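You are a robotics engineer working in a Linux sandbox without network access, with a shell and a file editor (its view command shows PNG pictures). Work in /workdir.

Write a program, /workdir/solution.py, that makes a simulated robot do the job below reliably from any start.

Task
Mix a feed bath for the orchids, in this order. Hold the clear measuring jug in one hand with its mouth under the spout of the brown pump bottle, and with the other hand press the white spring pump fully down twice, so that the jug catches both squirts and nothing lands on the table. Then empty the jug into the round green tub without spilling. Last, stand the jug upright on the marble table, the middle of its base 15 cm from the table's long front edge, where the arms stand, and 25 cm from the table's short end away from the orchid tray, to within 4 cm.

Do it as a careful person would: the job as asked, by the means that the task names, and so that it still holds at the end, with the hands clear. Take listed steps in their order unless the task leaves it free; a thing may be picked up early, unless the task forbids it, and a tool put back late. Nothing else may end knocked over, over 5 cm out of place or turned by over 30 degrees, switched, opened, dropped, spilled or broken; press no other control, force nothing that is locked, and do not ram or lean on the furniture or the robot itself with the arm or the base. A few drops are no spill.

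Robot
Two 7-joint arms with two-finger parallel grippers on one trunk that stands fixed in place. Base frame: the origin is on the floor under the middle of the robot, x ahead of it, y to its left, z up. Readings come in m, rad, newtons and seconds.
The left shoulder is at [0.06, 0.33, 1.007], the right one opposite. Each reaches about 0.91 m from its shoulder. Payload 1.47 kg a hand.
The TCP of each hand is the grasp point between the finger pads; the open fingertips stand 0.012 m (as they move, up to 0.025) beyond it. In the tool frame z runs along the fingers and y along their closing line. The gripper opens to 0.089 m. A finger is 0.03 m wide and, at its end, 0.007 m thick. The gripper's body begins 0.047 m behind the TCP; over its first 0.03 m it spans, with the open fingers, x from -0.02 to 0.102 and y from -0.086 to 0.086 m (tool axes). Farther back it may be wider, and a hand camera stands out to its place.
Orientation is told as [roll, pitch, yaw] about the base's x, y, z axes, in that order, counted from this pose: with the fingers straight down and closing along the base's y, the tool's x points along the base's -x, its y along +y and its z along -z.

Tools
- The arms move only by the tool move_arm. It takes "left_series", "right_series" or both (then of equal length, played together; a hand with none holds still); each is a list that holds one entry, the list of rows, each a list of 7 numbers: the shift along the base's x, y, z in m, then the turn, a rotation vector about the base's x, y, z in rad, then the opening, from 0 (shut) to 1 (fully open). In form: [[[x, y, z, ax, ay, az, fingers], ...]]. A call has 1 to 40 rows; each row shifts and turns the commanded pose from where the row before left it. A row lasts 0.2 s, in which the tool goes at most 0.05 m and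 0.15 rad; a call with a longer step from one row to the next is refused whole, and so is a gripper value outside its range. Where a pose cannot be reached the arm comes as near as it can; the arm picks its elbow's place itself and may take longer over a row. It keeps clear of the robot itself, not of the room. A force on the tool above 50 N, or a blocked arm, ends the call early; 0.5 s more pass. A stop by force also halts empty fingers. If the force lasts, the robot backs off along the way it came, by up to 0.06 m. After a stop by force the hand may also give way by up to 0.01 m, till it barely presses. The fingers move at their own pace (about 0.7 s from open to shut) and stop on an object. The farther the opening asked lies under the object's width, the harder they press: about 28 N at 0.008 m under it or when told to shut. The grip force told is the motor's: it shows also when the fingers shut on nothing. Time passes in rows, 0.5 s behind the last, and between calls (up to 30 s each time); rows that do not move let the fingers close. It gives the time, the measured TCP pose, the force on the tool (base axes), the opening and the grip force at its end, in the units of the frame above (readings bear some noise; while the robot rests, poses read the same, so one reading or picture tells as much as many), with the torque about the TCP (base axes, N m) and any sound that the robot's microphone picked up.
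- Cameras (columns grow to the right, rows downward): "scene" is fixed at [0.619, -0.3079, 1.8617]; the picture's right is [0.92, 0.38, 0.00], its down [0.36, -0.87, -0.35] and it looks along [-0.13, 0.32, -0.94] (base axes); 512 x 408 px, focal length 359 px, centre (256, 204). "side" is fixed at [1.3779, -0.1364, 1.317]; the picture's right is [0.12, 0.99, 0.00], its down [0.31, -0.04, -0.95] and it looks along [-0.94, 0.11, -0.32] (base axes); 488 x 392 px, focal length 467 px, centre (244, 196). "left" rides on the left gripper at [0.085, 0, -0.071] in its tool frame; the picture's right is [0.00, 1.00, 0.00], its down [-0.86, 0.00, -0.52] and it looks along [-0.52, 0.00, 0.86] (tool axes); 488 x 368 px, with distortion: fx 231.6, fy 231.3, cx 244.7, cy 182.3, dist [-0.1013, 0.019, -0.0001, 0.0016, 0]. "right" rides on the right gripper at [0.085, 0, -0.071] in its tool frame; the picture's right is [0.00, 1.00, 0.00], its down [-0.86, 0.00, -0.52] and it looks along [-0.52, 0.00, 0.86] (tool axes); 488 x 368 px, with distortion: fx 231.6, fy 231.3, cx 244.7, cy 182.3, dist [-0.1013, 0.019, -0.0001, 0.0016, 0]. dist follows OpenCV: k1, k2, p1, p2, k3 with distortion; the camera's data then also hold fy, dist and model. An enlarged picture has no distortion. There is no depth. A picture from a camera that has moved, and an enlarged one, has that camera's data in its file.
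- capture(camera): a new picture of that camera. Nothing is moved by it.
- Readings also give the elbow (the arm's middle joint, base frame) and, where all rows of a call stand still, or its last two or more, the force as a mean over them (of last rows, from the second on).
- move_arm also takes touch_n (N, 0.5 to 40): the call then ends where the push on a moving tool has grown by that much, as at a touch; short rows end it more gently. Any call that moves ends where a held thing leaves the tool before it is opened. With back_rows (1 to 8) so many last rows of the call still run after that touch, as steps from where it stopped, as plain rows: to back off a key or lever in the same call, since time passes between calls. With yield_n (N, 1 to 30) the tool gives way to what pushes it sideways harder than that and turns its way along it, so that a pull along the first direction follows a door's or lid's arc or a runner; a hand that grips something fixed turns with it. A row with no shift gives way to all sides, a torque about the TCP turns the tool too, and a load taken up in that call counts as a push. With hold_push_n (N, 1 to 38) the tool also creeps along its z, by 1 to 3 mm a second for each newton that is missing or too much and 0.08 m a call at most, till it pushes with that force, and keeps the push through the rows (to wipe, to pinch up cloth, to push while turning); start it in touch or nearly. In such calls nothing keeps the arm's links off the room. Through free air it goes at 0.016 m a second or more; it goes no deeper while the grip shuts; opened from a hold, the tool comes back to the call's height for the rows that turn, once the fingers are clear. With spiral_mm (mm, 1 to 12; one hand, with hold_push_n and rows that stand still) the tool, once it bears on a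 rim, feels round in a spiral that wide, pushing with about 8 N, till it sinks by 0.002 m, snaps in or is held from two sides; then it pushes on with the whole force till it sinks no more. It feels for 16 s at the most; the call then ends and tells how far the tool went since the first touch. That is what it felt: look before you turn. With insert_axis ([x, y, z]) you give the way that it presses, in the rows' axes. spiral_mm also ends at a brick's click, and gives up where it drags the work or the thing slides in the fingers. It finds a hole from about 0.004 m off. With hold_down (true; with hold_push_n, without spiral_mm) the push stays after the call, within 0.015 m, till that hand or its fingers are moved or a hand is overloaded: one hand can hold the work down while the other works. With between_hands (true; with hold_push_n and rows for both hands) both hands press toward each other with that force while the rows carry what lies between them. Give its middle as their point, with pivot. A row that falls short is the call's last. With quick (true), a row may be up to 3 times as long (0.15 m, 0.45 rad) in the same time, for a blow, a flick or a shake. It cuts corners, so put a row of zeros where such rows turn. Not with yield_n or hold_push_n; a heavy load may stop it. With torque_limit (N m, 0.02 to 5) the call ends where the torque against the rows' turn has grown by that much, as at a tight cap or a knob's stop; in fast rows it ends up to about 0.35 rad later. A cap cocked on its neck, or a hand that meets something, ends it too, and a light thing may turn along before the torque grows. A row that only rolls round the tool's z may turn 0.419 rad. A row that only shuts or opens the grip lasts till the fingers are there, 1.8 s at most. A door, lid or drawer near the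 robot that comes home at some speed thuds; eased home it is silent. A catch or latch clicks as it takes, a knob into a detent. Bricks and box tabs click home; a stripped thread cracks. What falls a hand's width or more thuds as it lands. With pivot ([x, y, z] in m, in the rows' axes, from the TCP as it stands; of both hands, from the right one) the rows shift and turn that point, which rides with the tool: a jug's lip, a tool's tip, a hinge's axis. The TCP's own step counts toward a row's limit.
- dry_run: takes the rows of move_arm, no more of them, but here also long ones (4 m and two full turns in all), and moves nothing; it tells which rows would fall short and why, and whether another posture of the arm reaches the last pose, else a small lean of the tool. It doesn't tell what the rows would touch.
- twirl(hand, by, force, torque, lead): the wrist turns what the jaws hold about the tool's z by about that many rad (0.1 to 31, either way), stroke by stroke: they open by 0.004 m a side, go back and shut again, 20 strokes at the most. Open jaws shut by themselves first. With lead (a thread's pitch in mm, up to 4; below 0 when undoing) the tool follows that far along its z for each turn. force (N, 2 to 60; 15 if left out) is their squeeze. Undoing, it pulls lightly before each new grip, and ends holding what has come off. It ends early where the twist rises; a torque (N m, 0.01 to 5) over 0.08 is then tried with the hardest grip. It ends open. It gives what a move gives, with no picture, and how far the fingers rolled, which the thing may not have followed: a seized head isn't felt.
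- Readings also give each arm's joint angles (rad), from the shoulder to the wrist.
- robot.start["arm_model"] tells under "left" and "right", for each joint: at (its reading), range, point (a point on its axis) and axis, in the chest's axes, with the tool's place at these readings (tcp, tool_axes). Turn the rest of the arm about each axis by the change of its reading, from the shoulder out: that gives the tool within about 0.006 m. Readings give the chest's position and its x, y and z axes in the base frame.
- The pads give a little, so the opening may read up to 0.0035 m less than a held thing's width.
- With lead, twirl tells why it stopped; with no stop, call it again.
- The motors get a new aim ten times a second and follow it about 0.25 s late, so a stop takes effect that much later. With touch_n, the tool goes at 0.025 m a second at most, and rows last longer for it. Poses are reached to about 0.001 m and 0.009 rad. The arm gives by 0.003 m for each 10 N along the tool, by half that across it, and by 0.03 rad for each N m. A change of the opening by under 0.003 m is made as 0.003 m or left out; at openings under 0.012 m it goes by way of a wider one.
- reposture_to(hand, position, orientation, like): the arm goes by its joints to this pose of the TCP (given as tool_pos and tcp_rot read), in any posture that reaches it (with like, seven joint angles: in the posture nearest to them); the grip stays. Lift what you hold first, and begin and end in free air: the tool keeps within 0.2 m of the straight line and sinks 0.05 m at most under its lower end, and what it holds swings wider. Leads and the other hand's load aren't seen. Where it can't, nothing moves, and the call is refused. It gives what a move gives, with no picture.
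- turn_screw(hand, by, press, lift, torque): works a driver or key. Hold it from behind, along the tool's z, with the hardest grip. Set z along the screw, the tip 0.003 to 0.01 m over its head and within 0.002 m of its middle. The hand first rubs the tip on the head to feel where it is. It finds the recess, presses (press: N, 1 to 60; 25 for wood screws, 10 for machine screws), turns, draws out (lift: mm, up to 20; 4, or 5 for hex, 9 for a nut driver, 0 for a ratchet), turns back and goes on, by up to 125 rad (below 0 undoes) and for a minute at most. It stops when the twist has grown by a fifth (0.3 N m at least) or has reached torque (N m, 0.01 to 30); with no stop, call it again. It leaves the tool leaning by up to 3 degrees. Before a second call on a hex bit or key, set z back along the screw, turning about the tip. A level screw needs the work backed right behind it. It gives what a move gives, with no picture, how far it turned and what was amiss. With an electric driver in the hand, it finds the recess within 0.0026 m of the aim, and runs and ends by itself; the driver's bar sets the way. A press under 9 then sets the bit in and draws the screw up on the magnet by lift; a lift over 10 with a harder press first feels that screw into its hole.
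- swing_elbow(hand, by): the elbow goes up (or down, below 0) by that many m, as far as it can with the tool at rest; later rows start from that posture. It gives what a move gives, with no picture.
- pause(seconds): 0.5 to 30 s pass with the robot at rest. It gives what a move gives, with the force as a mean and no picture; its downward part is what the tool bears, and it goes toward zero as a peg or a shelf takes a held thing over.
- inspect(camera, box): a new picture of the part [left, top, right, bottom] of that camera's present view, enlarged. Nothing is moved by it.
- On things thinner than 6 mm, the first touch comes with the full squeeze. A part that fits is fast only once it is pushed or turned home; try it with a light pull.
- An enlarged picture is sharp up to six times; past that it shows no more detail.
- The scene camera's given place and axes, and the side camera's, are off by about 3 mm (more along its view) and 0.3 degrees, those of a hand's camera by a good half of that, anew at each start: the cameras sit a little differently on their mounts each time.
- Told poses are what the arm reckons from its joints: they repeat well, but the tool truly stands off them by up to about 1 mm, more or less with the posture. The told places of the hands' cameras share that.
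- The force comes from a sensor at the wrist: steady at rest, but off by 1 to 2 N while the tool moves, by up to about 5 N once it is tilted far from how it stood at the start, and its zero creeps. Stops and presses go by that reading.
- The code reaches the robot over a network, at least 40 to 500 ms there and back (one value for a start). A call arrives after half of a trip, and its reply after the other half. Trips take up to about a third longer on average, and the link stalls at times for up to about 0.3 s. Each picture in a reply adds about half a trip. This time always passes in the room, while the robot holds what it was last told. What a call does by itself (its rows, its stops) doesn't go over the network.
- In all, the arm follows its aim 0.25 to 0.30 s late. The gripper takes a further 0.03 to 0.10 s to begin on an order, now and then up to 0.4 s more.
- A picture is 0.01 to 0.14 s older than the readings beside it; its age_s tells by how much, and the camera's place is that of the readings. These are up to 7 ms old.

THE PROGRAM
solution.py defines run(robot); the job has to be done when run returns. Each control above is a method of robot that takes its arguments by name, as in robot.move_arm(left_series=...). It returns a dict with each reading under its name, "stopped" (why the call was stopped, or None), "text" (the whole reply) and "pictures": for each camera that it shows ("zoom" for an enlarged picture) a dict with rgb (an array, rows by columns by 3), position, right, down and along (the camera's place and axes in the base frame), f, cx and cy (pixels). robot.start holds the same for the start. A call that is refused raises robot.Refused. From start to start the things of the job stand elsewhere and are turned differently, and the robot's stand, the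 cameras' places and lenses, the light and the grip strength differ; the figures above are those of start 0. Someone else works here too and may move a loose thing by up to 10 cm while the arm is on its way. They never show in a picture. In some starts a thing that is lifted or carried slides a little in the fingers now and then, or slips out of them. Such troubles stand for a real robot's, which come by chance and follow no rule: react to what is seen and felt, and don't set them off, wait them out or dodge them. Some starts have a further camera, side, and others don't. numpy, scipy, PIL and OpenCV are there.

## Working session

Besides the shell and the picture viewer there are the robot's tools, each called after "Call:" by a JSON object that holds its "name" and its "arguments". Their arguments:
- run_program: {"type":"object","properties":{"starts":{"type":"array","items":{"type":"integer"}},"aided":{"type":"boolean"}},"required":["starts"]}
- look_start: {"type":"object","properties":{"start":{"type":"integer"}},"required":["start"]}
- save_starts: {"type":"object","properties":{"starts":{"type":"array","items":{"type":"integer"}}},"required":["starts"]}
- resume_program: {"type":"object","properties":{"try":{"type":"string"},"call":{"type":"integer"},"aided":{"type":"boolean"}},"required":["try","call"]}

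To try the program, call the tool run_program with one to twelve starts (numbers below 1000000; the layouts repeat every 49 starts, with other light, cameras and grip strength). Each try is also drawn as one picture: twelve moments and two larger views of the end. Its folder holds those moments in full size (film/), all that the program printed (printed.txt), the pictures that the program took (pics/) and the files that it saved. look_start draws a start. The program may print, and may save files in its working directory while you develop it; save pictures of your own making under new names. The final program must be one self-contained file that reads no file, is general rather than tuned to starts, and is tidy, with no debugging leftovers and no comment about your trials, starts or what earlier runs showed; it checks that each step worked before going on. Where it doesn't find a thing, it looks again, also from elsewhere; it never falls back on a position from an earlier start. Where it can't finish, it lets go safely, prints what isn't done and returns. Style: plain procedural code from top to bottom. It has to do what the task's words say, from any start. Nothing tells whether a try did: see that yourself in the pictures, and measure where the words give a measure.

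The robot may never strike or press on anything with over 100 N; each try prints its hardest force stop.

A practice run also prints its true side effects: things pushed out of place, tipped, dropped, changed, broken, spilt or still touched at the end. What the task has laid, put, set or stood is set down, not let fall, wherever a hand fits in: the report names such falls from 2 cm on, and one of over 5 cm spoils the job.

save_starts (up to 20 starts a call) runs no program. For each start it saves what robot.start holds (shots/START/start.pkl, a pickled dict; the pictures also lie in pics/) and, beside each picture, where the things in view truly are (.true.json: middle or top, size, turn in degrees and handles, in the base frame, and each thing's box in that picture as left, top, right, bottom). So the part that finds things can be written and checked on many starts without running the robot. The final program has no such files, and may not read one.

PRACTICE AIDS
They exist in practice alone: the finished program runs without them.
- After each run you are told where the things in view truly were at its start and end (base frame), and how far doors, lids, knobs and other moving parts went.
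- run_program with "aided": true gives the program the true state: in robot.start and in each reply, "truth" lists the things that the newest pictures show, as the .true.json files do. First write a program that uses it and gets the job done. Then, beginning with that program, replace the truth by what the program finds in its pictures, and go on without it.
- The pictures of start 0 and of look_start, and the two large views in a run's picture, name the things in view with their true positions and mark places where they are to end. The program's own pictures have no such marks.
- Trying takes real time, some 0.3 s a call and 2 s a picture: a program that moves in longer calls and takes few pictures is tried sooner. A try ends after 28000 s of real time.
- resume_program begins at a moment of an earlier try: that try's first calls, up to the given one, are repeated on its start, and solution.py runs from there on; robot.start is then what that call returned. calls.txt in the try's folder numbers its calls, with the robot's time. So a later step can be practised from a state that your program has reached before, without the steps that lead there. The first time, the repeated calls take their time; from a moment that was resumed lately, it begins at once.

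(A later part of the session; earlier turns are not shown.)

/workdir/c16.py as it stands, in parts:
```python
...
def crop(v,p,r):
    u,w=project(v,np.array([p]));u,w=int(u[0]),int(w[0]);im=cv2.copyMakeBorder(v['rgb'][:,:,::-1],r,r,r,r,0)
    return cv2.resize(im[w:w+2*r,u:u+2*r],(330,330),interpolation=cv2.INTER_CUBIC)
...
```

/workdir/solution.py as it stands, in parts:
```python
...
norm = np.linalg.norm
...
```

```bash
cd /workdir && ls runs/021_start4388/film runs/021_start4388/pics | head -80; cat build.sh; grep -n -B3 -A1 -- '-- planning' solution.py | cat -A | cut -c1-80
```

```text
runs/021_start4388/film:
00_0s.png
01_16s.png
02_37s.png
03_53s.png
04_71s.png
05_89s.png
06_103s.png
07_123s.png
08_134s.png
09_151s.png
10_186s.png
11_211s.png

runs/021_start4388/pics:
000_left.json
000_left.png
000_right.json
000_right.png
000_scene.json
000_scene.png
000_side.json
000_side.png
007_left.json
007_left.png
009_right.json
009_right.png
014_left.json
014_left.png
015_right.json
015_right.png
019_left.json
019_left.png
020_right.json
020_right.png
023_left.json
023_left.png
025_right.json
025_right.png
039_left.json
039_left.png
040_right.json
040_right.png
044_left.json
044_left.png
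045_right.json
045_right.png
049_left.json
049_left.png
050_right.json
050_right.png
069_left.json
069_left.png
070_right.json
070_right.png
074_left.json
074_left.png
075_right.json
075_right.png
095_left.json
095_left.png
096_right.json
096_right.png
097_scene.json
097_scene.png
098_side.json
098_side.png
103_left.json
103_left.png
104_right.json
104_right.png
105_scene.json
105_scene.png
106_side.json
106_side.png
109_left.json
109_left.png
111_right.json
111_right.png
112_scene.json
#!/bin/bash
cd /workdir
cat src/[1-9]*.py > final.py
if [ "$1" = final ]; then cp final.py solution.py; else cat final.py devlog.py > solution.py; fi
python -c "import solution"
342-$
343-$
344-$
345:# ---------------------------------------------------------------- planning$
346-# A grip is the tool's frame within the jug's frame. A cost is infinite for 
```

```bash
cd /workdir && python - <<'E'
from PIL import Image
import glob
fs=[glob.glob(f'runs/021_start4388/film/{k}_*')[0] for k in ('00','07','08','09','10','11')]
ims=[Image.open(f).convert('RGB') for f in fs]
print(ims[0].size)
w,h=ims[0].size
M=Image.new('RGB',(3*w,2*h))
for i,im in enumerate(ims): M.paste(im,((i%3)*w,(i//3)*h))
M.save('check_final_4388.png')
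E
python - <<'E'
import re,glob
for f in sorted(glob.glob('/workdir/src/[1-9]*.py')):
    t=open(f).read()
    print(f, repr(t[:20]), repr(t[-20:]))
E
```

```text
(640, 400)
/workdir/src/10_geom.py '"""Mixes a feed bath' 'mn in corners.T])\n\n\n'
/workdir/src/20_shapes.py '# ------------------' '+ SPOUT["skins"])\n\n\n'
/workdir/src/30_vision.py '# ------------------' 'ole, views, best)\n\n\n'
/workdir/src/35_table.py 'def marble_step(view' ' edge_stops[end])\n\n\n'
/workdir/src/40_plan.py '\n\n# ----------------' '"put the jug down")\n'
/workdir/src/50_motion.py '\n\n# ----------------' 'over(hand, ready)])\n'
/workdir/src/60_task.py '\n\n# ----------------' 'and at its place.")\n'
```

View /workdir/check_final_4388.png

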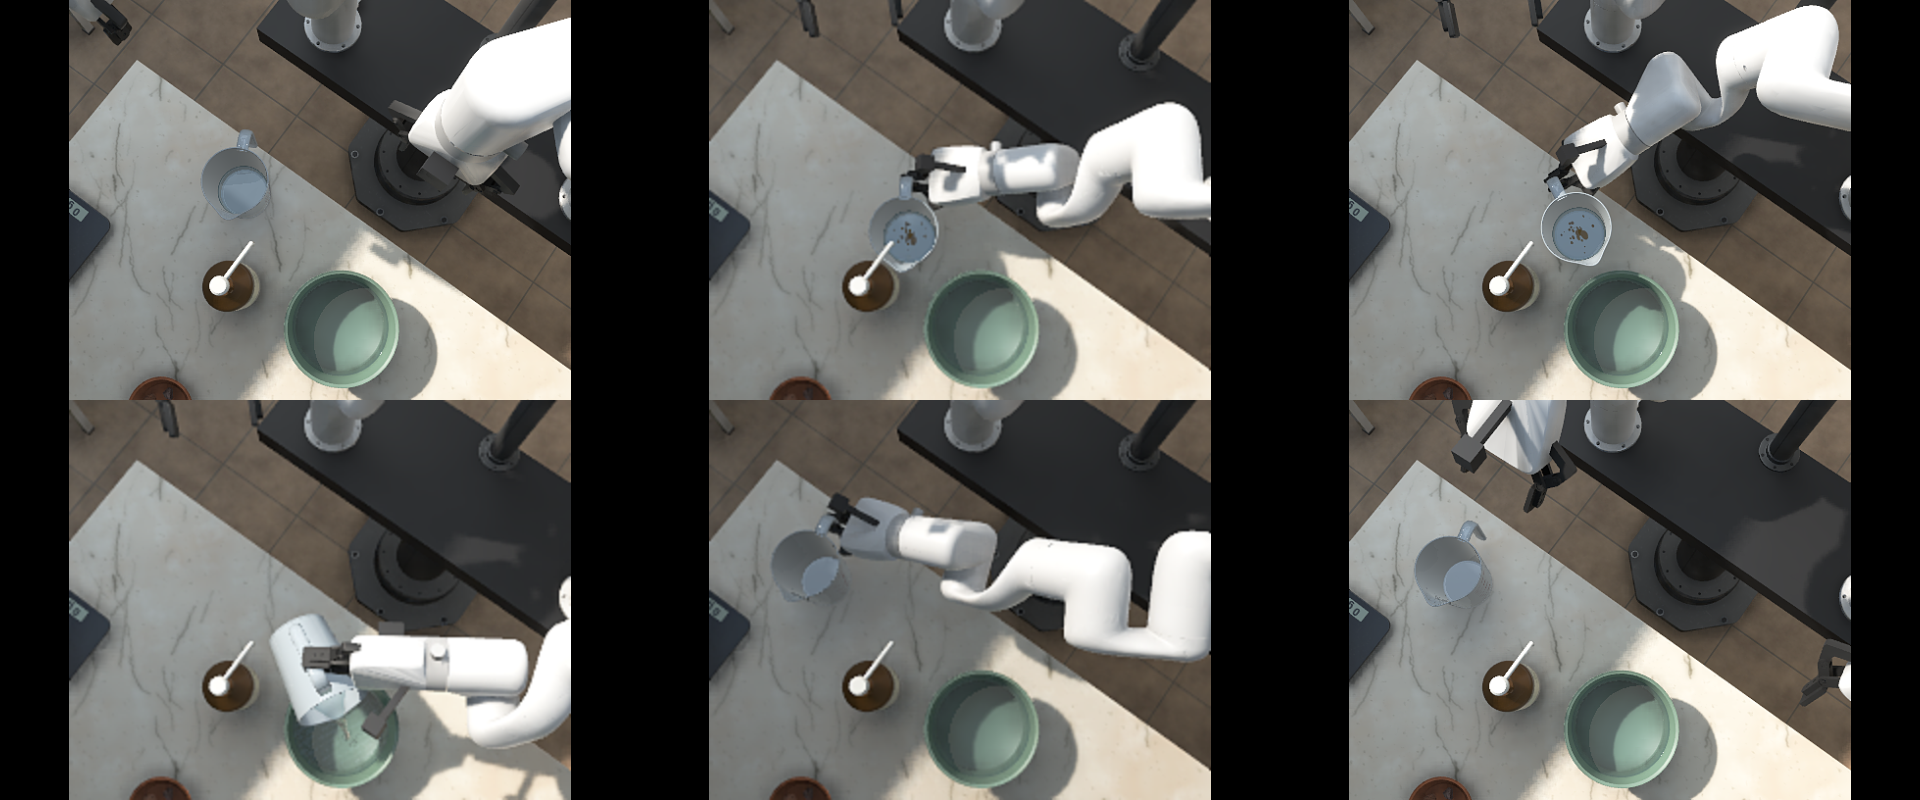

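```bash
cd /workdir && python - <<'E'
f='src/35_table.py'
t=open(f).read().rstrip('\n')+'\n'
open(f,'w').write(t)
E
./build.sh final && diff solution.py good_final1.py; cp solution.py good_final2.py; python -m pyflakes solution.py 2>&1 | head; python - <<'E'
old=[1003,2117,3250,4388,5421,6559,7692,8734,9867,10901,12045,13178]
print(sorted(o%49 for o in old))
new=[20011,31337,42424,53590,64018,75273,86462,97105,108881,219734,330567,441208]
print([n%49 for n in new])
E
ls runs | sed 's/.*start//' | sort -n | uniq | tr '\n' ' '
```

```text
342a343,344
> 
> 
python3.13: No module named pyflakes
[10, 12, 16, 18, 23, 23, 27, 31, 40, 42, 46, 48]
[19, 26, 39, 33, 24, 9, 26, 36, 3, 18, 13, 12]
0 1 2 3 4 5 6 7 8 9 10 11 12 13 14 15 16 17 18 22 23 24 27 32 34 35 41 45 48 50 51 53 58 60 61 68 69 70 74 75 77 78 79 80 81 82 83 84 85 86 87 88 89 90 91 92 93 95 96 1003 2117 3250 4388 5421 6559 7692 8734 9867 10901 12045 13178 
```

Call:
{"name": "run_program", "arguments": {"starts": [20011,31337,42424,53590,64018,75273,97105,108881,330567,490000,588007,735044], "aided": false}}

```text
start 20011: the program ran to its end; ended at 236 s after 150 calls; force stops 0; side effects: none; picture: runs/022_start20011/film.png
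truly, at the start (base frame, m): measuring jug middle [0.522, -0.234, 0.852], turned 125.0 degrees; feed pump middle [0.665, -0.1, 0.974], slid to -0.0 (shut 0.0, open 0.013); soaking tub middle [0.576, 0.43, 0.831], turned 84.0 degrees; marble table front strip top [0.565, 0.09, 0.78], turned -90.0 degrees
truly, at the end (base frame, m): measuring jug middle [0.57, -0.308, 0.852], turned -164.0 degrees; feed pump middle [0.665, -0.1, 0.974], slid to -0.0 (shut 0.0, open 0.013); soaking tub middle [0.576, 0.43, 0.831], turned 84.0 degrees; marble table front strip top [0.565, 0.09, 0.78], turned -90.0 degrees
truly, parts that move: feed pump slides from 0 (shut) to 13 (open) mm: -0 at the start, -0 to 13 on the way, -0 at the end; kitchen scale tare button slides from 0 (shut) to 2 (open) mm: -0 at the start, -0 to -0 on the way, -0 at the end; light meter key slides from 0 (shut) to 2 (open) mm: -0 at the start, -0 to -0 on the way, -0 at the end; plant mister trigger turns from 0 (shut) to 20 (open) degrees: -0 at the start, -0 to -0 on the way, -0 at the end; long orchid leaf turns from -60 (shut) to 70 (open) degrees: -0 at the start, -0 to -0 on the way, -0 at the end; long orchid leaf turns from -60 (shut) to 70 (open) degrees: -0 at the start, -0 to -0 on the way, -0 at the end; long orchid leaf turns from -60 (shut) to 70 (open) degrees: 0 at the start, 0 to 0 on the way, 0 at the end; long orchid leaf turns from -60 (shut) to 70 (open) degrees: 0 at the start, 0 to 0 on the way, 0 at the end
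Done: both squirts are caught, the jug is emptied into the tub and stands at its place.

start 31337: the program ran to its end; ended at 248 s after 149 calls; force stops 0; side effects: none; picture: runs/022_start31337/film.png
truly, at the start (base frame, m): measuring jug middle [0.493, -0.087, 0.852], turned 106.0 degrees; feed pump middle [0.665, -0.05, 0.974], slid to -0.0 (shut 0.0, open 0.013); soaking tub middle [0.569, 0.214, 0.831], turned 94.0 degrees; marble table front strip top [0.565, 0.14, 0.78], turned -90.0 degrees
truly, at the end (base frame, m): measuring jug middle [0.567, -0.267, 0.852], turned -157.0 degrees; feed pump middle [0.665, -0.05, 0.974], slid to -0.0 (shut 0.0, open 0.013); soaking tub middle [0.569, 0.214, 0.831], turned 94.0 degrees; marble table front strip top [0.565, 0.14, 0.78], turned -90.0 degrees
truly, parts that move: feed pump slides from 0 (shut) to 13 (open) mm: -0 at the start, -0 to 13 on the way, -0 at the end; kitchen scale tare button slides from 0 (shut) to 2 (open) mm: -0 at the start, -0 to -0 on the way, -0 at the end; plant mister trigger turns from 0 (shut) to 20 (open) degrees: -0 at the start, -0 to -0 on the way, -0 at the end; light meter key slides from 0 (shut) to 2 (open) mm: -0 at the start, -0 to -0 on the way, -0 at the end
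Done: both squirts are caught, the jug is emptied into the tub and stands at its place.

start 42424: the program ran to its end; ended at 229 s after 149 calls; force stops 0; side effects: none; picture: runs/022_start42424/film.png
truly, at the start (base frame, m): measuring jug middle [0.571, 0.021, 0.852], turned -179.0 degrees; feed pump middle [0.715, -0.1, 0.974], slid to -0.0 (shut 0.0, open 0.013); soaking tub middle [0.611, 0.303, 0.831], turned -111.0 degrees; marble table front strip top [0.615, 0.09, 0.78], turned -90.0 degrees
truly, at the end (base frame, m): measuring jug middle [0.613, -0.303, 0.852], turned -158.0 degrees; feed pump middle [0.715, -0.1, 0.974], slid to -0.0 (shut 0.0, open 0.013); soaking tub middle [0.611, 0.303, 0.831], turned -111.0 degrees; marble table front strip top [0.615, 0.09, 0.78], turned -90.0 degrees
truly, parts that move: feed pump slides from 0 (shut) to 13 (open) mm: -0 at the start, -0 to 13 on the way, -0 at the end; light meter key slides from 0 (shut) to 2 (open) mm: -0 at the start, -0 to -0 on the way, -0 at the end; plant mister trigger turns from 0 (shut) to 20 (open) degrees: -0 at the start, -0 to -0 on the way, -0 at the end; long orchid leaf turns from -60 (shut) to 70 (open) degrees: -0 at the start, -0 to -0 on the way, -0 at the end; long orchid leaf turns from -60 (shut) to 70 (open) degrees: -0 at the start, -0 to -0 on the way, -0 at the end; long orchid leaf turns from -60 (shut) to 70 (open) degrees: 0 at the start, 0 to 0 on the way, 0 at the end; long orchid leaf turns from -60 (shut) to 70 (open) degrees: 0 at the start, 0 to 0 on the way, 0 at the end; long orchid leaf turns from -60 (shut) to 70 (open) degrees: 0 at the start, 0 to 0 on the way, 0 at the end
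Done: both squirts are caught, the jug is emptied into the tub and stands at its place.

start 53590: the program ran to its end; ended at 281 s after 150 calls; force stops 0; side effects: none; picture: runs/022_start53590/film.png
truly, at the start (base frame, m): measuring jug middle [0.507, -0.238, 0.852], turned 124.0 degrees; feed pump middle [0.665, -0.05, 0.974], slid to -0.0 (shut 0.0, open 0.013); soaking tub middle [0.588, 0.44, 0.831], turned 113.0 degrees; marble table front strip top [0.565, 0.14, 0.78], turned -90.0 degrees
truly, at the end (base frame, m): measuring jug middle [0.562, -0.27, 0.852], turned -157.0 degrees; feed pump middle [0.665, -0.05, 0.974], slid to -0.0 (shut 0.0, open 0.013); soaking tub middle [0.588, 0.44, 0.831], turned 113.0 degrees; marble table front strip top [0.565, 0.14, 0.78], turned -90.0 degrees
truly, parts that move: feed pump slides from 0 (shut) to 13 (open) mm: -0 at the start, -0 to 13 on the way, -0 at the end; kitchen scale tare button slides from 0 (shut) to 2 (open) mm: -0 at the start, -0 to -0 on the way, -0 at the end; plant mister trigger turns from 0 (shut) to 20 (open) degrees: -0 at the start, -0 to -0 on the way, -0 at the end; light meter key slides from 0 (shut) to 2 (open) mm: -0 at the start, -0 to -0 on the way, -0 at the end; long orchid leaf turns from -60 (shut) to 70 (open) degrees: -0 at the start, -0 to -0 on the way, -0 at the end; long orchid leaf turns from -60 (shut) to 70 (open) degrees: 0 at the start, 0 to 0 on the way, 0 at the end; long orchid leaf turns from -60 (shut) to 70 (open) degrees: 0 at the start, 0 to 0 on the way, 0 at the end; long orchid leaf turns from -60 (shut) to 70 (open) degrees: -0 at the start, -0 to -0 on the way, -0 at the end
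Done: both squirts are caught, the jug is emptied into the tub and stands at its place.

start 64018: the program ran to its end; ended at 240 s after 151 calls; force stops 0; side effects: none; picture: runs/022_start64018/film.png
truly, at the start (base frame, m): measuring jug middle [0.634, -0.262, 0.852], turned 167.0 degrees; feed pump middle [0.615, -0.1, 0.974], slid to -0.0 (shut 0.0, open 0.013); soaking tub middle [0.496, 0.399, 0.831], turned -171.0 degrees; marble table front strip top [0.515, 0.09, 0.78], turned -90.0 degrees
truly, at the end (base frame, m): measuring jug middle [0.516, -0.317, 0.852], turned -168.0 degrees; feed pump middle [0.615, -0.1, 0.974], slid to -0.0 (shut 0.0, open 0.013); soaking tub middle [0.496, 0.399, 0.831], turned -171.0 degrees; marble table front strip top [0.515, 0.09, 0.78], turned -90.0 degrees
truly, parts that move: feed pump slides from 0 (shut) to 13 (open) mm: -0 at the start, -0 to 13 on the way, -0 at the end; kitchen scale tare button slides from 0 (shut) to 2 (open) mm: -0 at the start, -0 to -0 on the way, -0 at the end; light meter key slides from 0 (shut) to 2 (open) mm: -0 at the start, -0 to -0 on the way, -0 at the end; plant mister trigger turns from 0 (shut) to 20 (open) degrees: -0 at the start, -0 to -0 on the way, -0 at the end; long orchid leaf turns from -60 (shut) to 70 (open) degrees: -0 at the start, -0 to -0 on the way, -0 at the end; long orchid leaf turns from -60 (shut) to 70 (open) degrees: 0 at the start, 0 to 0 on the way, 0 at the end; long orchid leaf turns from -60 (shut) to 70 (open) degrees: -0 at the start, -0 to -0 on the way, -0 at the end; long orchid leaf turns from -60 (shut) to 70 (open) degrees: 0 at the start, 0 to 0 on the way, 0 at the end
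Done: both squirts are caught, the jug is emptied into the tub and stands at its place.

start 75273: the program ran to its end; ended at 248 s after 150 calls; force stops 0; side effects: none; picture: runs/022_start75273/film.png
truly, at the start (base frame, m): measuring jug middle [0.505, -0.123, 0.852], turned 40.0 degrees; feed pump middle [0.665, -0.05, 0.974], slid to -0.0 (shut 0.0, open 0.013); soaking tub middle [0.591, 0.37, 0.831], turned 67.0 degrees; marble table front strip top [0.565, 0.14, 0.78], turned -90.0 degrees
truly, at the end (base frame, m): measuring jug middle [0.563, -0.258, 0.852], turned -158.0 degrees; feed pump middle [0.665, -0.05, 0.974], slid to -0.0 (shut 0.0, open 0.013); soaking tub middle [0.591, 0.37, 0.831], turned 67.0 degrees; marble table front strip top [0.565, 0.14, 0.78], turned -90.0 degrees
truly, parts that move: feed pump slides from 0 (shut) to 13 (open) mm: -0 at the start, -0 to 13 on the way, -0 at the end; kitchen scale tare button slides from 0 (shut) to 2 (open) mm: -0 at the start, -0 to -0 on the way, -0 at the end; plant mister trigger turns from 0 (shut) to 20 (open) degrees: -0 at the start, -0 to -0 on the way, -0 at the end; light meter key slides from 0 (shut) to 2 (open) mm: -0 at the start, -0 to -0 on the way, -0 at the end; long orchid leaf turns from -60 (shut) to 70 (open) degrees: -0 at the start, -0 to -0 on the way, -0 at the end; long orchid leaf turns from -60 (shut) to 70 (open) degrees: -0 at the start, -0 to -0 on the way, -0 at the end; long orchid leaf turns from -60 (shut) to 70 (open) degrees: 0 at the start, 0 to 0 on the way, 0 at the end; long orchid leaf turns from -60 (shut) to 70 (open) degrees: 0 at the start, 0 to 0 on the way, 0 at the end
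Done: both squirts are caught, the jug is emptied into the tub and stands at its place.

start 97105: the program ran to its end; ended at 206 s after 117 calls; force stops 0; side effects: none; picture: runs/022_start97105/film.png
truly, at the start (base frame, m): measuring jug middle [0.543, -0.22, 0.852], turned -161.0 degrees; feed pump middle [0.615, -0.05, 0.974], slid to -0.0 (shut 0.0, open 0.013); soaking tub middle [0.543, 0.197, 0.831], turned 98.0 degrees; marble table front strip top [0.515, 0.14, 0.78], turned -90.0 degrees
truly, at the end (base frame, m): measuring jug middle [0.517, -0.263, 0.852], turned -161.0 degrees; feed pump middle [0.615, -0.05, 0.974], slid to -0.0 (shut 0.0, open 0.013); soaking tub middle [0.543, 0.197, 0.831], turned 98.0 degrees; marble table front strip top [0.515, 0.14, 0.78], turned -90.0 degrees
truly, parts that move: feed pump slides from 0 (shut) to 13 (open) mm: -0 at the start, -0 to 13 on the way, -0 at the end; kitchen scale tare button slides from 0 (shut) to 2 (open) mm: -0 at the start, -0 to -0 on the way, -0 at the end; light meter key slides from 0 (shut) to 2 (open) mm: -0 at the start, -0 to -0 on the way, -0 at the end; plant mister trigger turns from 0 (shut) to 20 (open) degrees: -0 at the start, -0 to -0 on the way, -0 at the end
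Done: both squirts are caught, the jug is emptied into the tub and stands at its place.

start 108881: the program ran to its end; ended at 243 s after 149 calls; force stops 0; side effects: none; picture: runs/022_start108881/film.png
truly, at the start (base frame, m): measuring jug middle [0.682, -0.261, 0.852], turned -22.0 degrees; feed pump middle [0.665, -0.1, 0.974], slid to -0.0 (shut 0.0, open 0.013); soaking tub middle [0.59, 0.28, 0.831], turned 112.0 degrees; marble table front strip top [0.565, 0.09, 0.78], turned -90.0 degrees
truly, at the end (base frame, m): measuring jug middle [0.566, -0.311, 0.852], turned -160.0 degrees; feed pump middle [0.665, -0.1, 0.974], slid to -0.0 (shut 0.0, open 0.013); soaking tub middle [0.59, 0.28, 0.831], turned 112.0 degrees; marble table front strip top [0.565, 0.09, 0.78], turned -90.0 degrees
truly, parts that move: feed pump slides from 0 (shut) to 13 (open) mm: -0 at the start, -0 to 13 on the way, -0 at the end; kitchen scale tare button slides from 0 (shut) to 2 (open) mm: -0 at the start, -0 to -0 on the way, -0 at the end; light meter key slides from 0 (shut) to 2 (open) mm: -0 at the start, -0 to -0 on the way, -0 at the end; plant mister trigger turns from 0 (shut) to 20 (open) degrees: -0 at the start, -0 to -0 on the way, -0 at the end; long orchid leaf turns from -60 (shut) to 70 (open) degrees: -0 at the start, -0 to -0 on the way, -0 at the end; long orchid leaf turns from -60 (shut) to 70 (open) degrees: -0 at the start, -0 to -0 on the way, -0 at the end; long orchid leaf turns from -60 (shut) to 70 (open) degrees: 0 at the start, 0 to 0 on the way, 0 at the end; long orchid leaf turns from -60 (shut) to 70 (open) degrees: 0 at the start, 0 to 0 on the way, 0 at the end
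Done: both squirts are caught, the jug is emptied into the tub and stands at its place.

start 330567: the program ran to its end; ended at 257 s after 150 calls; force stops 0; side effects: none; picture: runs/022_start330567/film.png
truly, at the start (base frame, m): measuring jug middle [0.557, -0.246, 0.852], turned 33.0 degrees; feed pump middle [0.715, -0.1, 0.974], slid to -0.0 (shut 0.0, open 0.013); soaking tub middle [0.562, 0.033, 0.831], turned -88.0 degrees; marble table front strip top [0.615, 0.09, 0.78], turned -90.0 degrees
truly, at the end (base frame, m): measuring jug middle [0.61, -0.308, 0.852], turned -164.0 degrees; feed pump middle [0.715, -0.1, 0.974], slid to -0.0 (shut 0.0, open 0.013); soaking tub middle [0.562, 0.033, 0.831], turned -88.0 degrees
truly, parts that move: feed pump slides from 0 (shut) to 13 (open) mm: -0 at the start, -0 to 13 on the way, -0 at the end; kitchen scale tare button slides from 0 (shut) to 2 (open) mm: -0 at the start, -0 to -0 on the way, -0 at the end; light meter key slides from 0 (shut) to 2 (open) mm: -0 at the start, -0 to -0 on the way, -0 at the end
Done: both squirts are caught, the jug is emptied into the tub and stands at its place.

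start 490000: the program ran to its end; ended at 238 s after 149 calls; force stops 0; side effects: none; picture: runs/022_start490000/film.png
truly, at the start (base frame, m): measuring jug middle [0.714, -0.021, 0.852], turned 179.0 degrees; feed pump middle [0.715, -0.15, 0.974], slid to -0.0 (shut 0.0, open 0.013); soaking tub middle [0.628, 0.274, 0.831], turned 90.0 degrees; marble table front strip top [0.615, 0.04, 0.78], turned -90.0 degrees
truly, at the end (base frame, m): measuring jug middle [0.612, -0.358, 0.852], turned -173.0 degrees; feed pump middle [0.715, -0.15, 0.974], slid to -0.0 (shut 0.0, open 0.013); soaking tub middle [0.628, 0.274, 0.831], turned 90.0 degrees; marble table front strip top [0.615, 0.04, 0.78], turned -90.0 degrees
truly, parts that move: feed pump slides from 0 (shut) to 13 (open) mm: -0 at the start, -0 to 13 on the way, -0 at the end; kitchen scale tare button slides from 0 (shut) to 2 (open) mm: -0 at the start, -0 to -0 on the way, -0 at the end; plant mister trigger turns from 0 (shut) to 20 (open) degrees: -0 at the start, -0 to -0 on the way, -0 at the end; long orchid leaf turns from -60 (shut) to 70 (open) degrees: -0 at the start, -0 to -0 on the way, -0 at the end; long orchid leaf turns from -60 (shut) to 70 (open) degrees: -0 at the start, -0 to -0 on the way, -0 at the end; long orchid leaf turns from -60 (shut) to 70 (open) degrees: 0 at the start, 0 to 0 on the way, 0 at the end; long orchid leaf turns from -60 (shut) to 70 (open) degrees: 0 at the start, 0 to 0 on the way, 0 at the end; long orchid leaf turns from -60 (shut) to 70 (open) degrees: 0 at the start, 0 to 0 on the way, 0 at the end
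Done: both squirts are caught, the jug is emptied into the tub and stands at its place.

start 588007: the program ran to its end; ended at 240 s after 149 calls; force stops 0; side effects: none; picture: runs/022_start588007/film.png
truly, at the start (base frame, m): measuring jug middle [0.569, -0.258, 0.852], turned -38.0 degrees; feed pump middle [0.665, -0.1, 0.974], slid to -0.0 (shut 0.0, open 0.013); soaking tub middle [0.582, 0.128, 0.831], turned 114.0 degrees; marble table front strip top [0.565, 0.09, 0.78], turned -90.0 degrees
truly, at the end (base frame, m): measuring jug middle [0.563, -0.314, 0.852], turned -160.0 degrees; feed pump middle [0.665, -0.1, 0.974], slid to -0.0 (shut 0.0, open 0.013); soaking tub middle [0.582, 0.128, 0.831], turned 114.0 degrees
truly, parts that move: feed pump slides from 0 (shut) to 13 (open) mm: -0 at the start, -0 to 13 on the way, -0 at the end; kitchen scale tare button slides from 0 (shut) to 2 (open) mm: -0 at the start, -0 to -0 on the way, -0 at the end; light meter key slides from 0 (shut) to 2 (open) mm: -0 at the start, -0 to -0 on the way, -0 at the end; plant mister trigger turns from 0 (shut) to 20 (open) degrees: -0 at the start, -0 to -0 on the way, -0 at the end
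Done: both squirts are caught, the jug is emptied into the tub and stands at its place.

start 735044: the program ran to its end; ended at 237 s after 149 calls; force stops 0; side effects: none; picture: runs/022_start735044/film.png
truly, at the start (base frame, m): measuring jug middle [0.581, -0.347, 0.852], turned -83.0 degrees; feed pump middle [0.665, -0.1, 0.974], slid to -0.0 (shut 0.0, open 0.013); soaking tub middle [0.537, 0.182, 0.831], turned 105.0 degrees; marble table front strip top [0.565, 0.09, 0.78], turned -90.0 degrees
truly, at the end (base frame, m): measuring jug middle [0.568, -0.318, 0.852], turned -160.0 degrees; feed pump middle [0.665, -0.1, 0.974], slid to -0.0 (shut 0.0, open 0.013); soaking tub middle [0.537, 0.182, 0.831], turned 105.0 degrees; marble table front strip top [0.565, 0.09, 0.78], turned -90.0 degrees
truly, parts that move: feed pump slides from 0 (shut) to 13 (open) mm: -0 at the start, -0 to 13 on the way, -0 at the end; kitchen scale tare button slides from 0 (shut) to 2 (open) mm: -0 at the start, -0 to -0 on the way, -0 at the end; light meter key slides from 0 (shut) to 2 (open) mm: -0 at the start, -0 to -0 on the way, -0 at the end; plant mister trigger turns from 0 (shut) to 20 (open) degrees: -0 at the start, -0 to -0 on the way, -0 at the end
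Done: both squirts are caught, the jug is emptied into the tub and stands at its place.
```

```bash
cd /workdir && python - <<'E'
import numpy as np
D={20011:((0.57,-0.308,-164),(0.565,0.09)),31337:((0.567,-0.267,-157),(0.565,0.14)),42424:((0.613,-0.303,-158),(0.615,0.09)),
53590:((0.562,-0.27,-157),(0.565,0.14)),64018:((0.516,-0.317,-168),(0.515,0.09)),75273:((0.563,-0.258,-158),(0.565,0.14)),
97105:((0.517,-0.263,-161),(0.515,0.14)),108881:((0.566,-0.311,-160),(0.565,0.09)),330567:((0.61,-0.308,-164),(0.615,0.09)),
490000:((0.612,-0.358,-173),(0.615,0.04)),588007:((0.563,-0.314,-160),(0.565,0.09)),735044:((0.568,-0.318,-160),(0.565,0.09))}
for s,((x,y,a),(sx,sy)) in D.items():
    b=np.array([x,y])-0.015*np.array([np.cos(np.radians(a)),np.sin(np.radians(a))])
    g=np.array([sx+0.015,sy-0.40])
    print(s, 'base error %.1f mm'%(1000*np.linalg.norm(b-g)), ' box middle %.1f mm'%(1000*np.linalg.norm(np.array([x,y])-g)))
from PIL import Image, ImageDraw
import glob
for name,starts in (('a',list(D)[:6]),('b',list(D)[6:])):
    W,H=320,255
    M=Image.new('RGB',(6*W,len(starts)*H))
    for r,s in enumerate(starts):
        fs=sorted(glob.glob(f'runs/022_start{s}/film/*'))
        for c,f in enumerate(fs[6:]):
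            im=Image.open(f).convert('RGB').crop((69,0,571,400)).resize((W,H),Image.LANCZOS)
            ImageDraw.Draw(im).text((3,3),f'{s} '+f.split('_')[-1][:-4],fill=(255,255,0))
            M.paste(im,(c*W,r*H))
    M.save(f'check_022_{name}.png')
E
cmp solution.py good_final2.py && cmp solution.py runs/022_start20011/solution.py && echo "tested file is the final file"
```

```text
20011 base error 7.6 mm  box middle 10.2 mm
31337 base error 1.4 mm  box middle 14.8 mm
42424 base error 13.0 mm  box middle 18.4 mm
53590 base error 5.9 mm  box middle 20.6 mm
64018 base error 3.9 mm  box middle 15.7 mm
75273 base error 8.2 mm  box middle 17.1 mm
97105 base error 2.2 mm  box middle 13.3 mm
108881 base error 4.1 mm  box middle 14.0 mm
330567 base error 8.3 mm  box middle 20.1 mm
490000 base error 4.9 mm  box middle 18.1 mm
588007 base error 3.1 mm  box middle 17.5 mm
735044 base error 3.6 mm  box middle 14.4 mm
tested file is the final file
```

View /workdir/check_022_a.png

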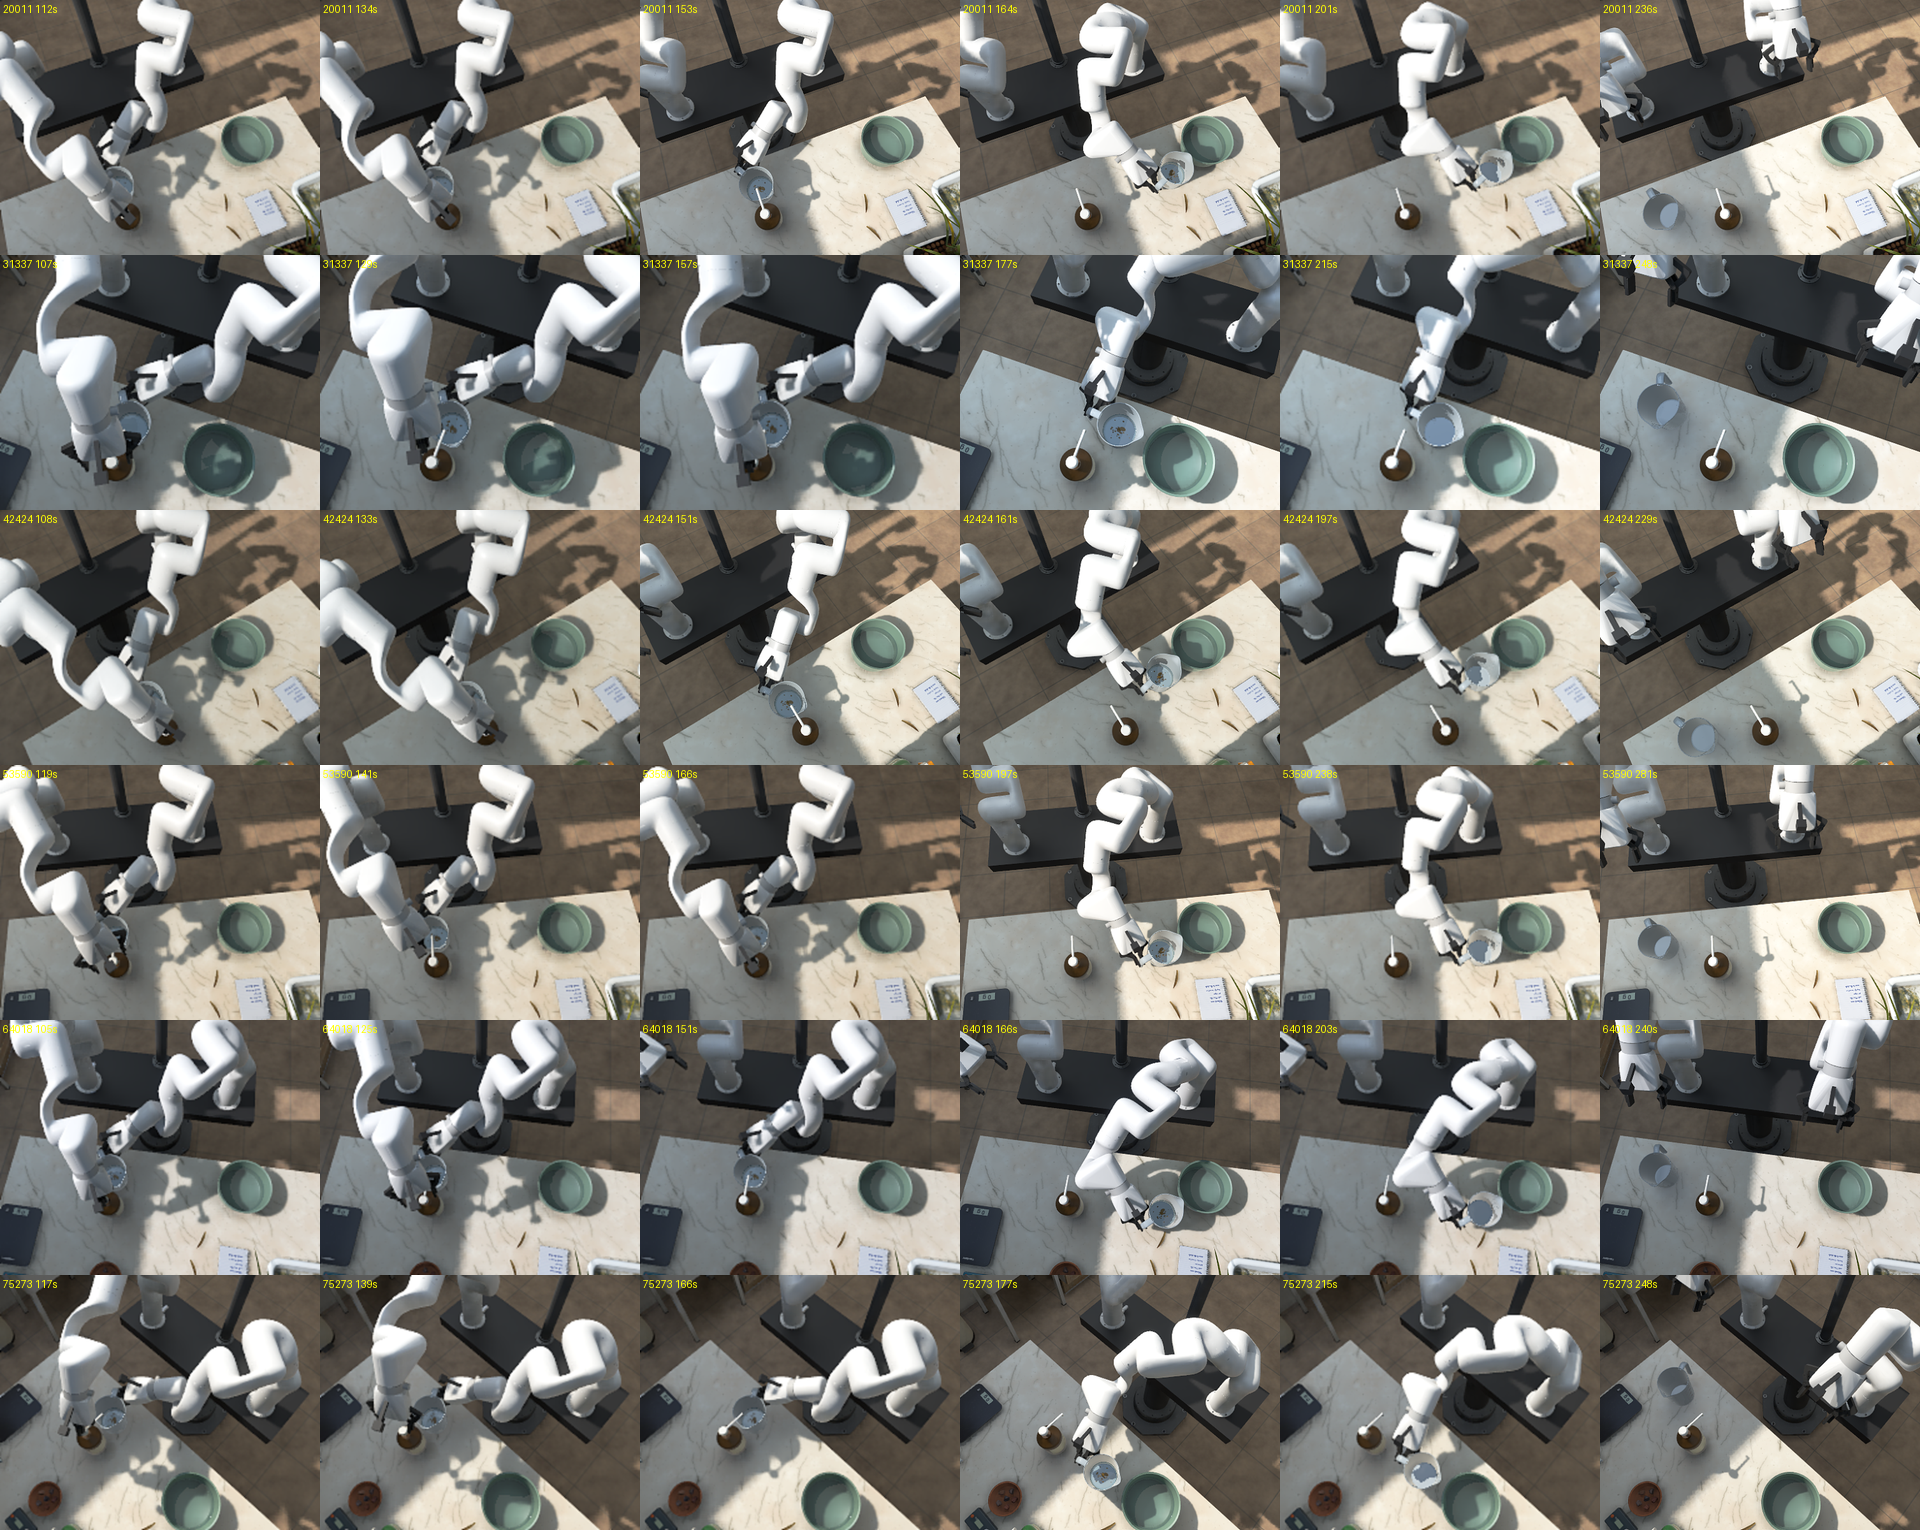

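View /workdir/check_022_b.png

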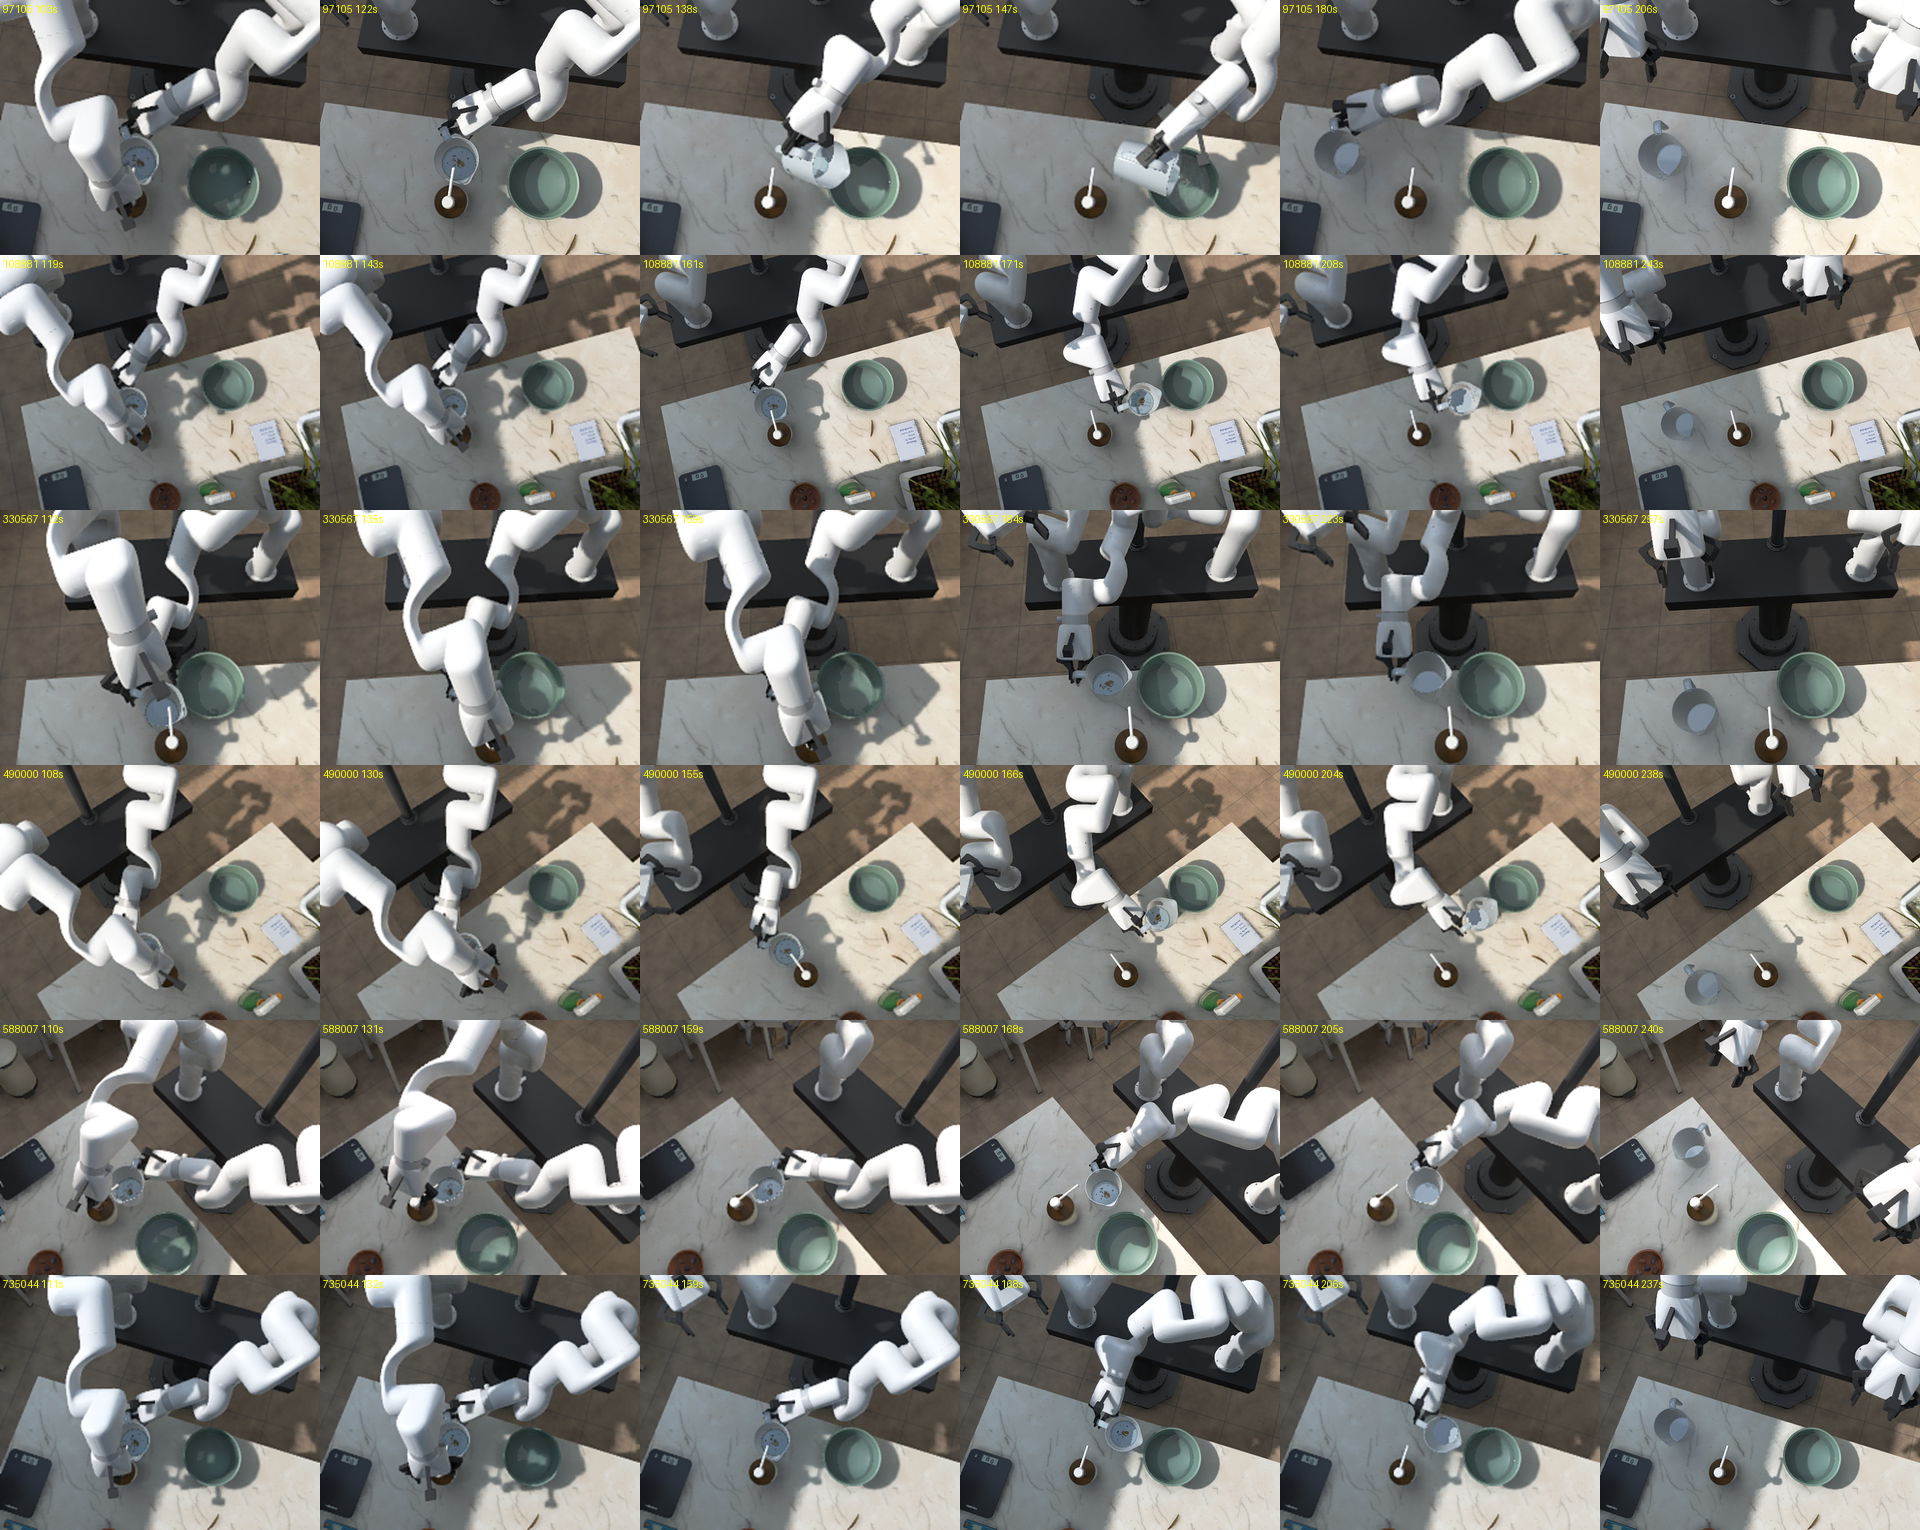

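```bash
cd /workdir && python - <<'E'
from PIL import Image, ImageDraw
import glob
S=[1003,2117,3250,4388,5421,6559,7692,8734,9867,10901,12045,13178]
W,H=320,255
M=Image.new('RGB',(6*W,6*H))
for k,s in enumerate(S):
    fs=sorted(glob.glob(f'runs/021_start{s}/film/*'))
    for c,f in enumerate((fs[8],fs[9],fs[11])):
        im=Image.open(f).convert('RGB').crop((69,0,571,400)).resize((W,H),Image.LANCZOS)
        ImageDraw.Draw(im).text((3,3),f'{s} '+f.split('_')[-1][:-4],fill=(255,255,0))
        M.paste(im,(((k%2)*3+c)*W,(k//2)*H))
M.save('check_021.png')
E
cat runs/02[12]_*/printed.txt | sort | uniq -c; grep -il -E "thud|slip" runs/02[12]_*/calls.txt; head -c 600 runs/022_start20011/calls.txt
```

```text
     24 Done: both squirts are caught, the jug is emptied into the tub and stands at its place.
1 1.0 s move_arm
2 4.8 s reposture_to
3 5.8 s move_arm
4 9.4 s reposture_to
5 10.5 s pause
6 10.6 s capture
7 10.7 s capture
8 16.5 s reposture_to
9 18.2 s reposture_to
10 19.3 s pause
11 19.4 s capture
12 19.5 s capture
13 21.8 s move_arm
14 22.9 s pause
15 23.0 s capture
16 23.1 s capture
17 24.6 s move_arm
18 25.7 s pause
19 25.8 s capture
20 25.9 s capture
21 27.3 s pause
22 29.6 s move_arm
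23 30.8 s move_arm
24 32.4 s move_arm
25 33.8 s move_arm
26 35.4 s move_arm
27 36.5 s pause
28 42.1 s move_arm
29 45.0 s move_arm
30 46.2 s move_arm
31 48.4 s move_arm
32 50.2 s move_arm
33 51.6 s move_
```

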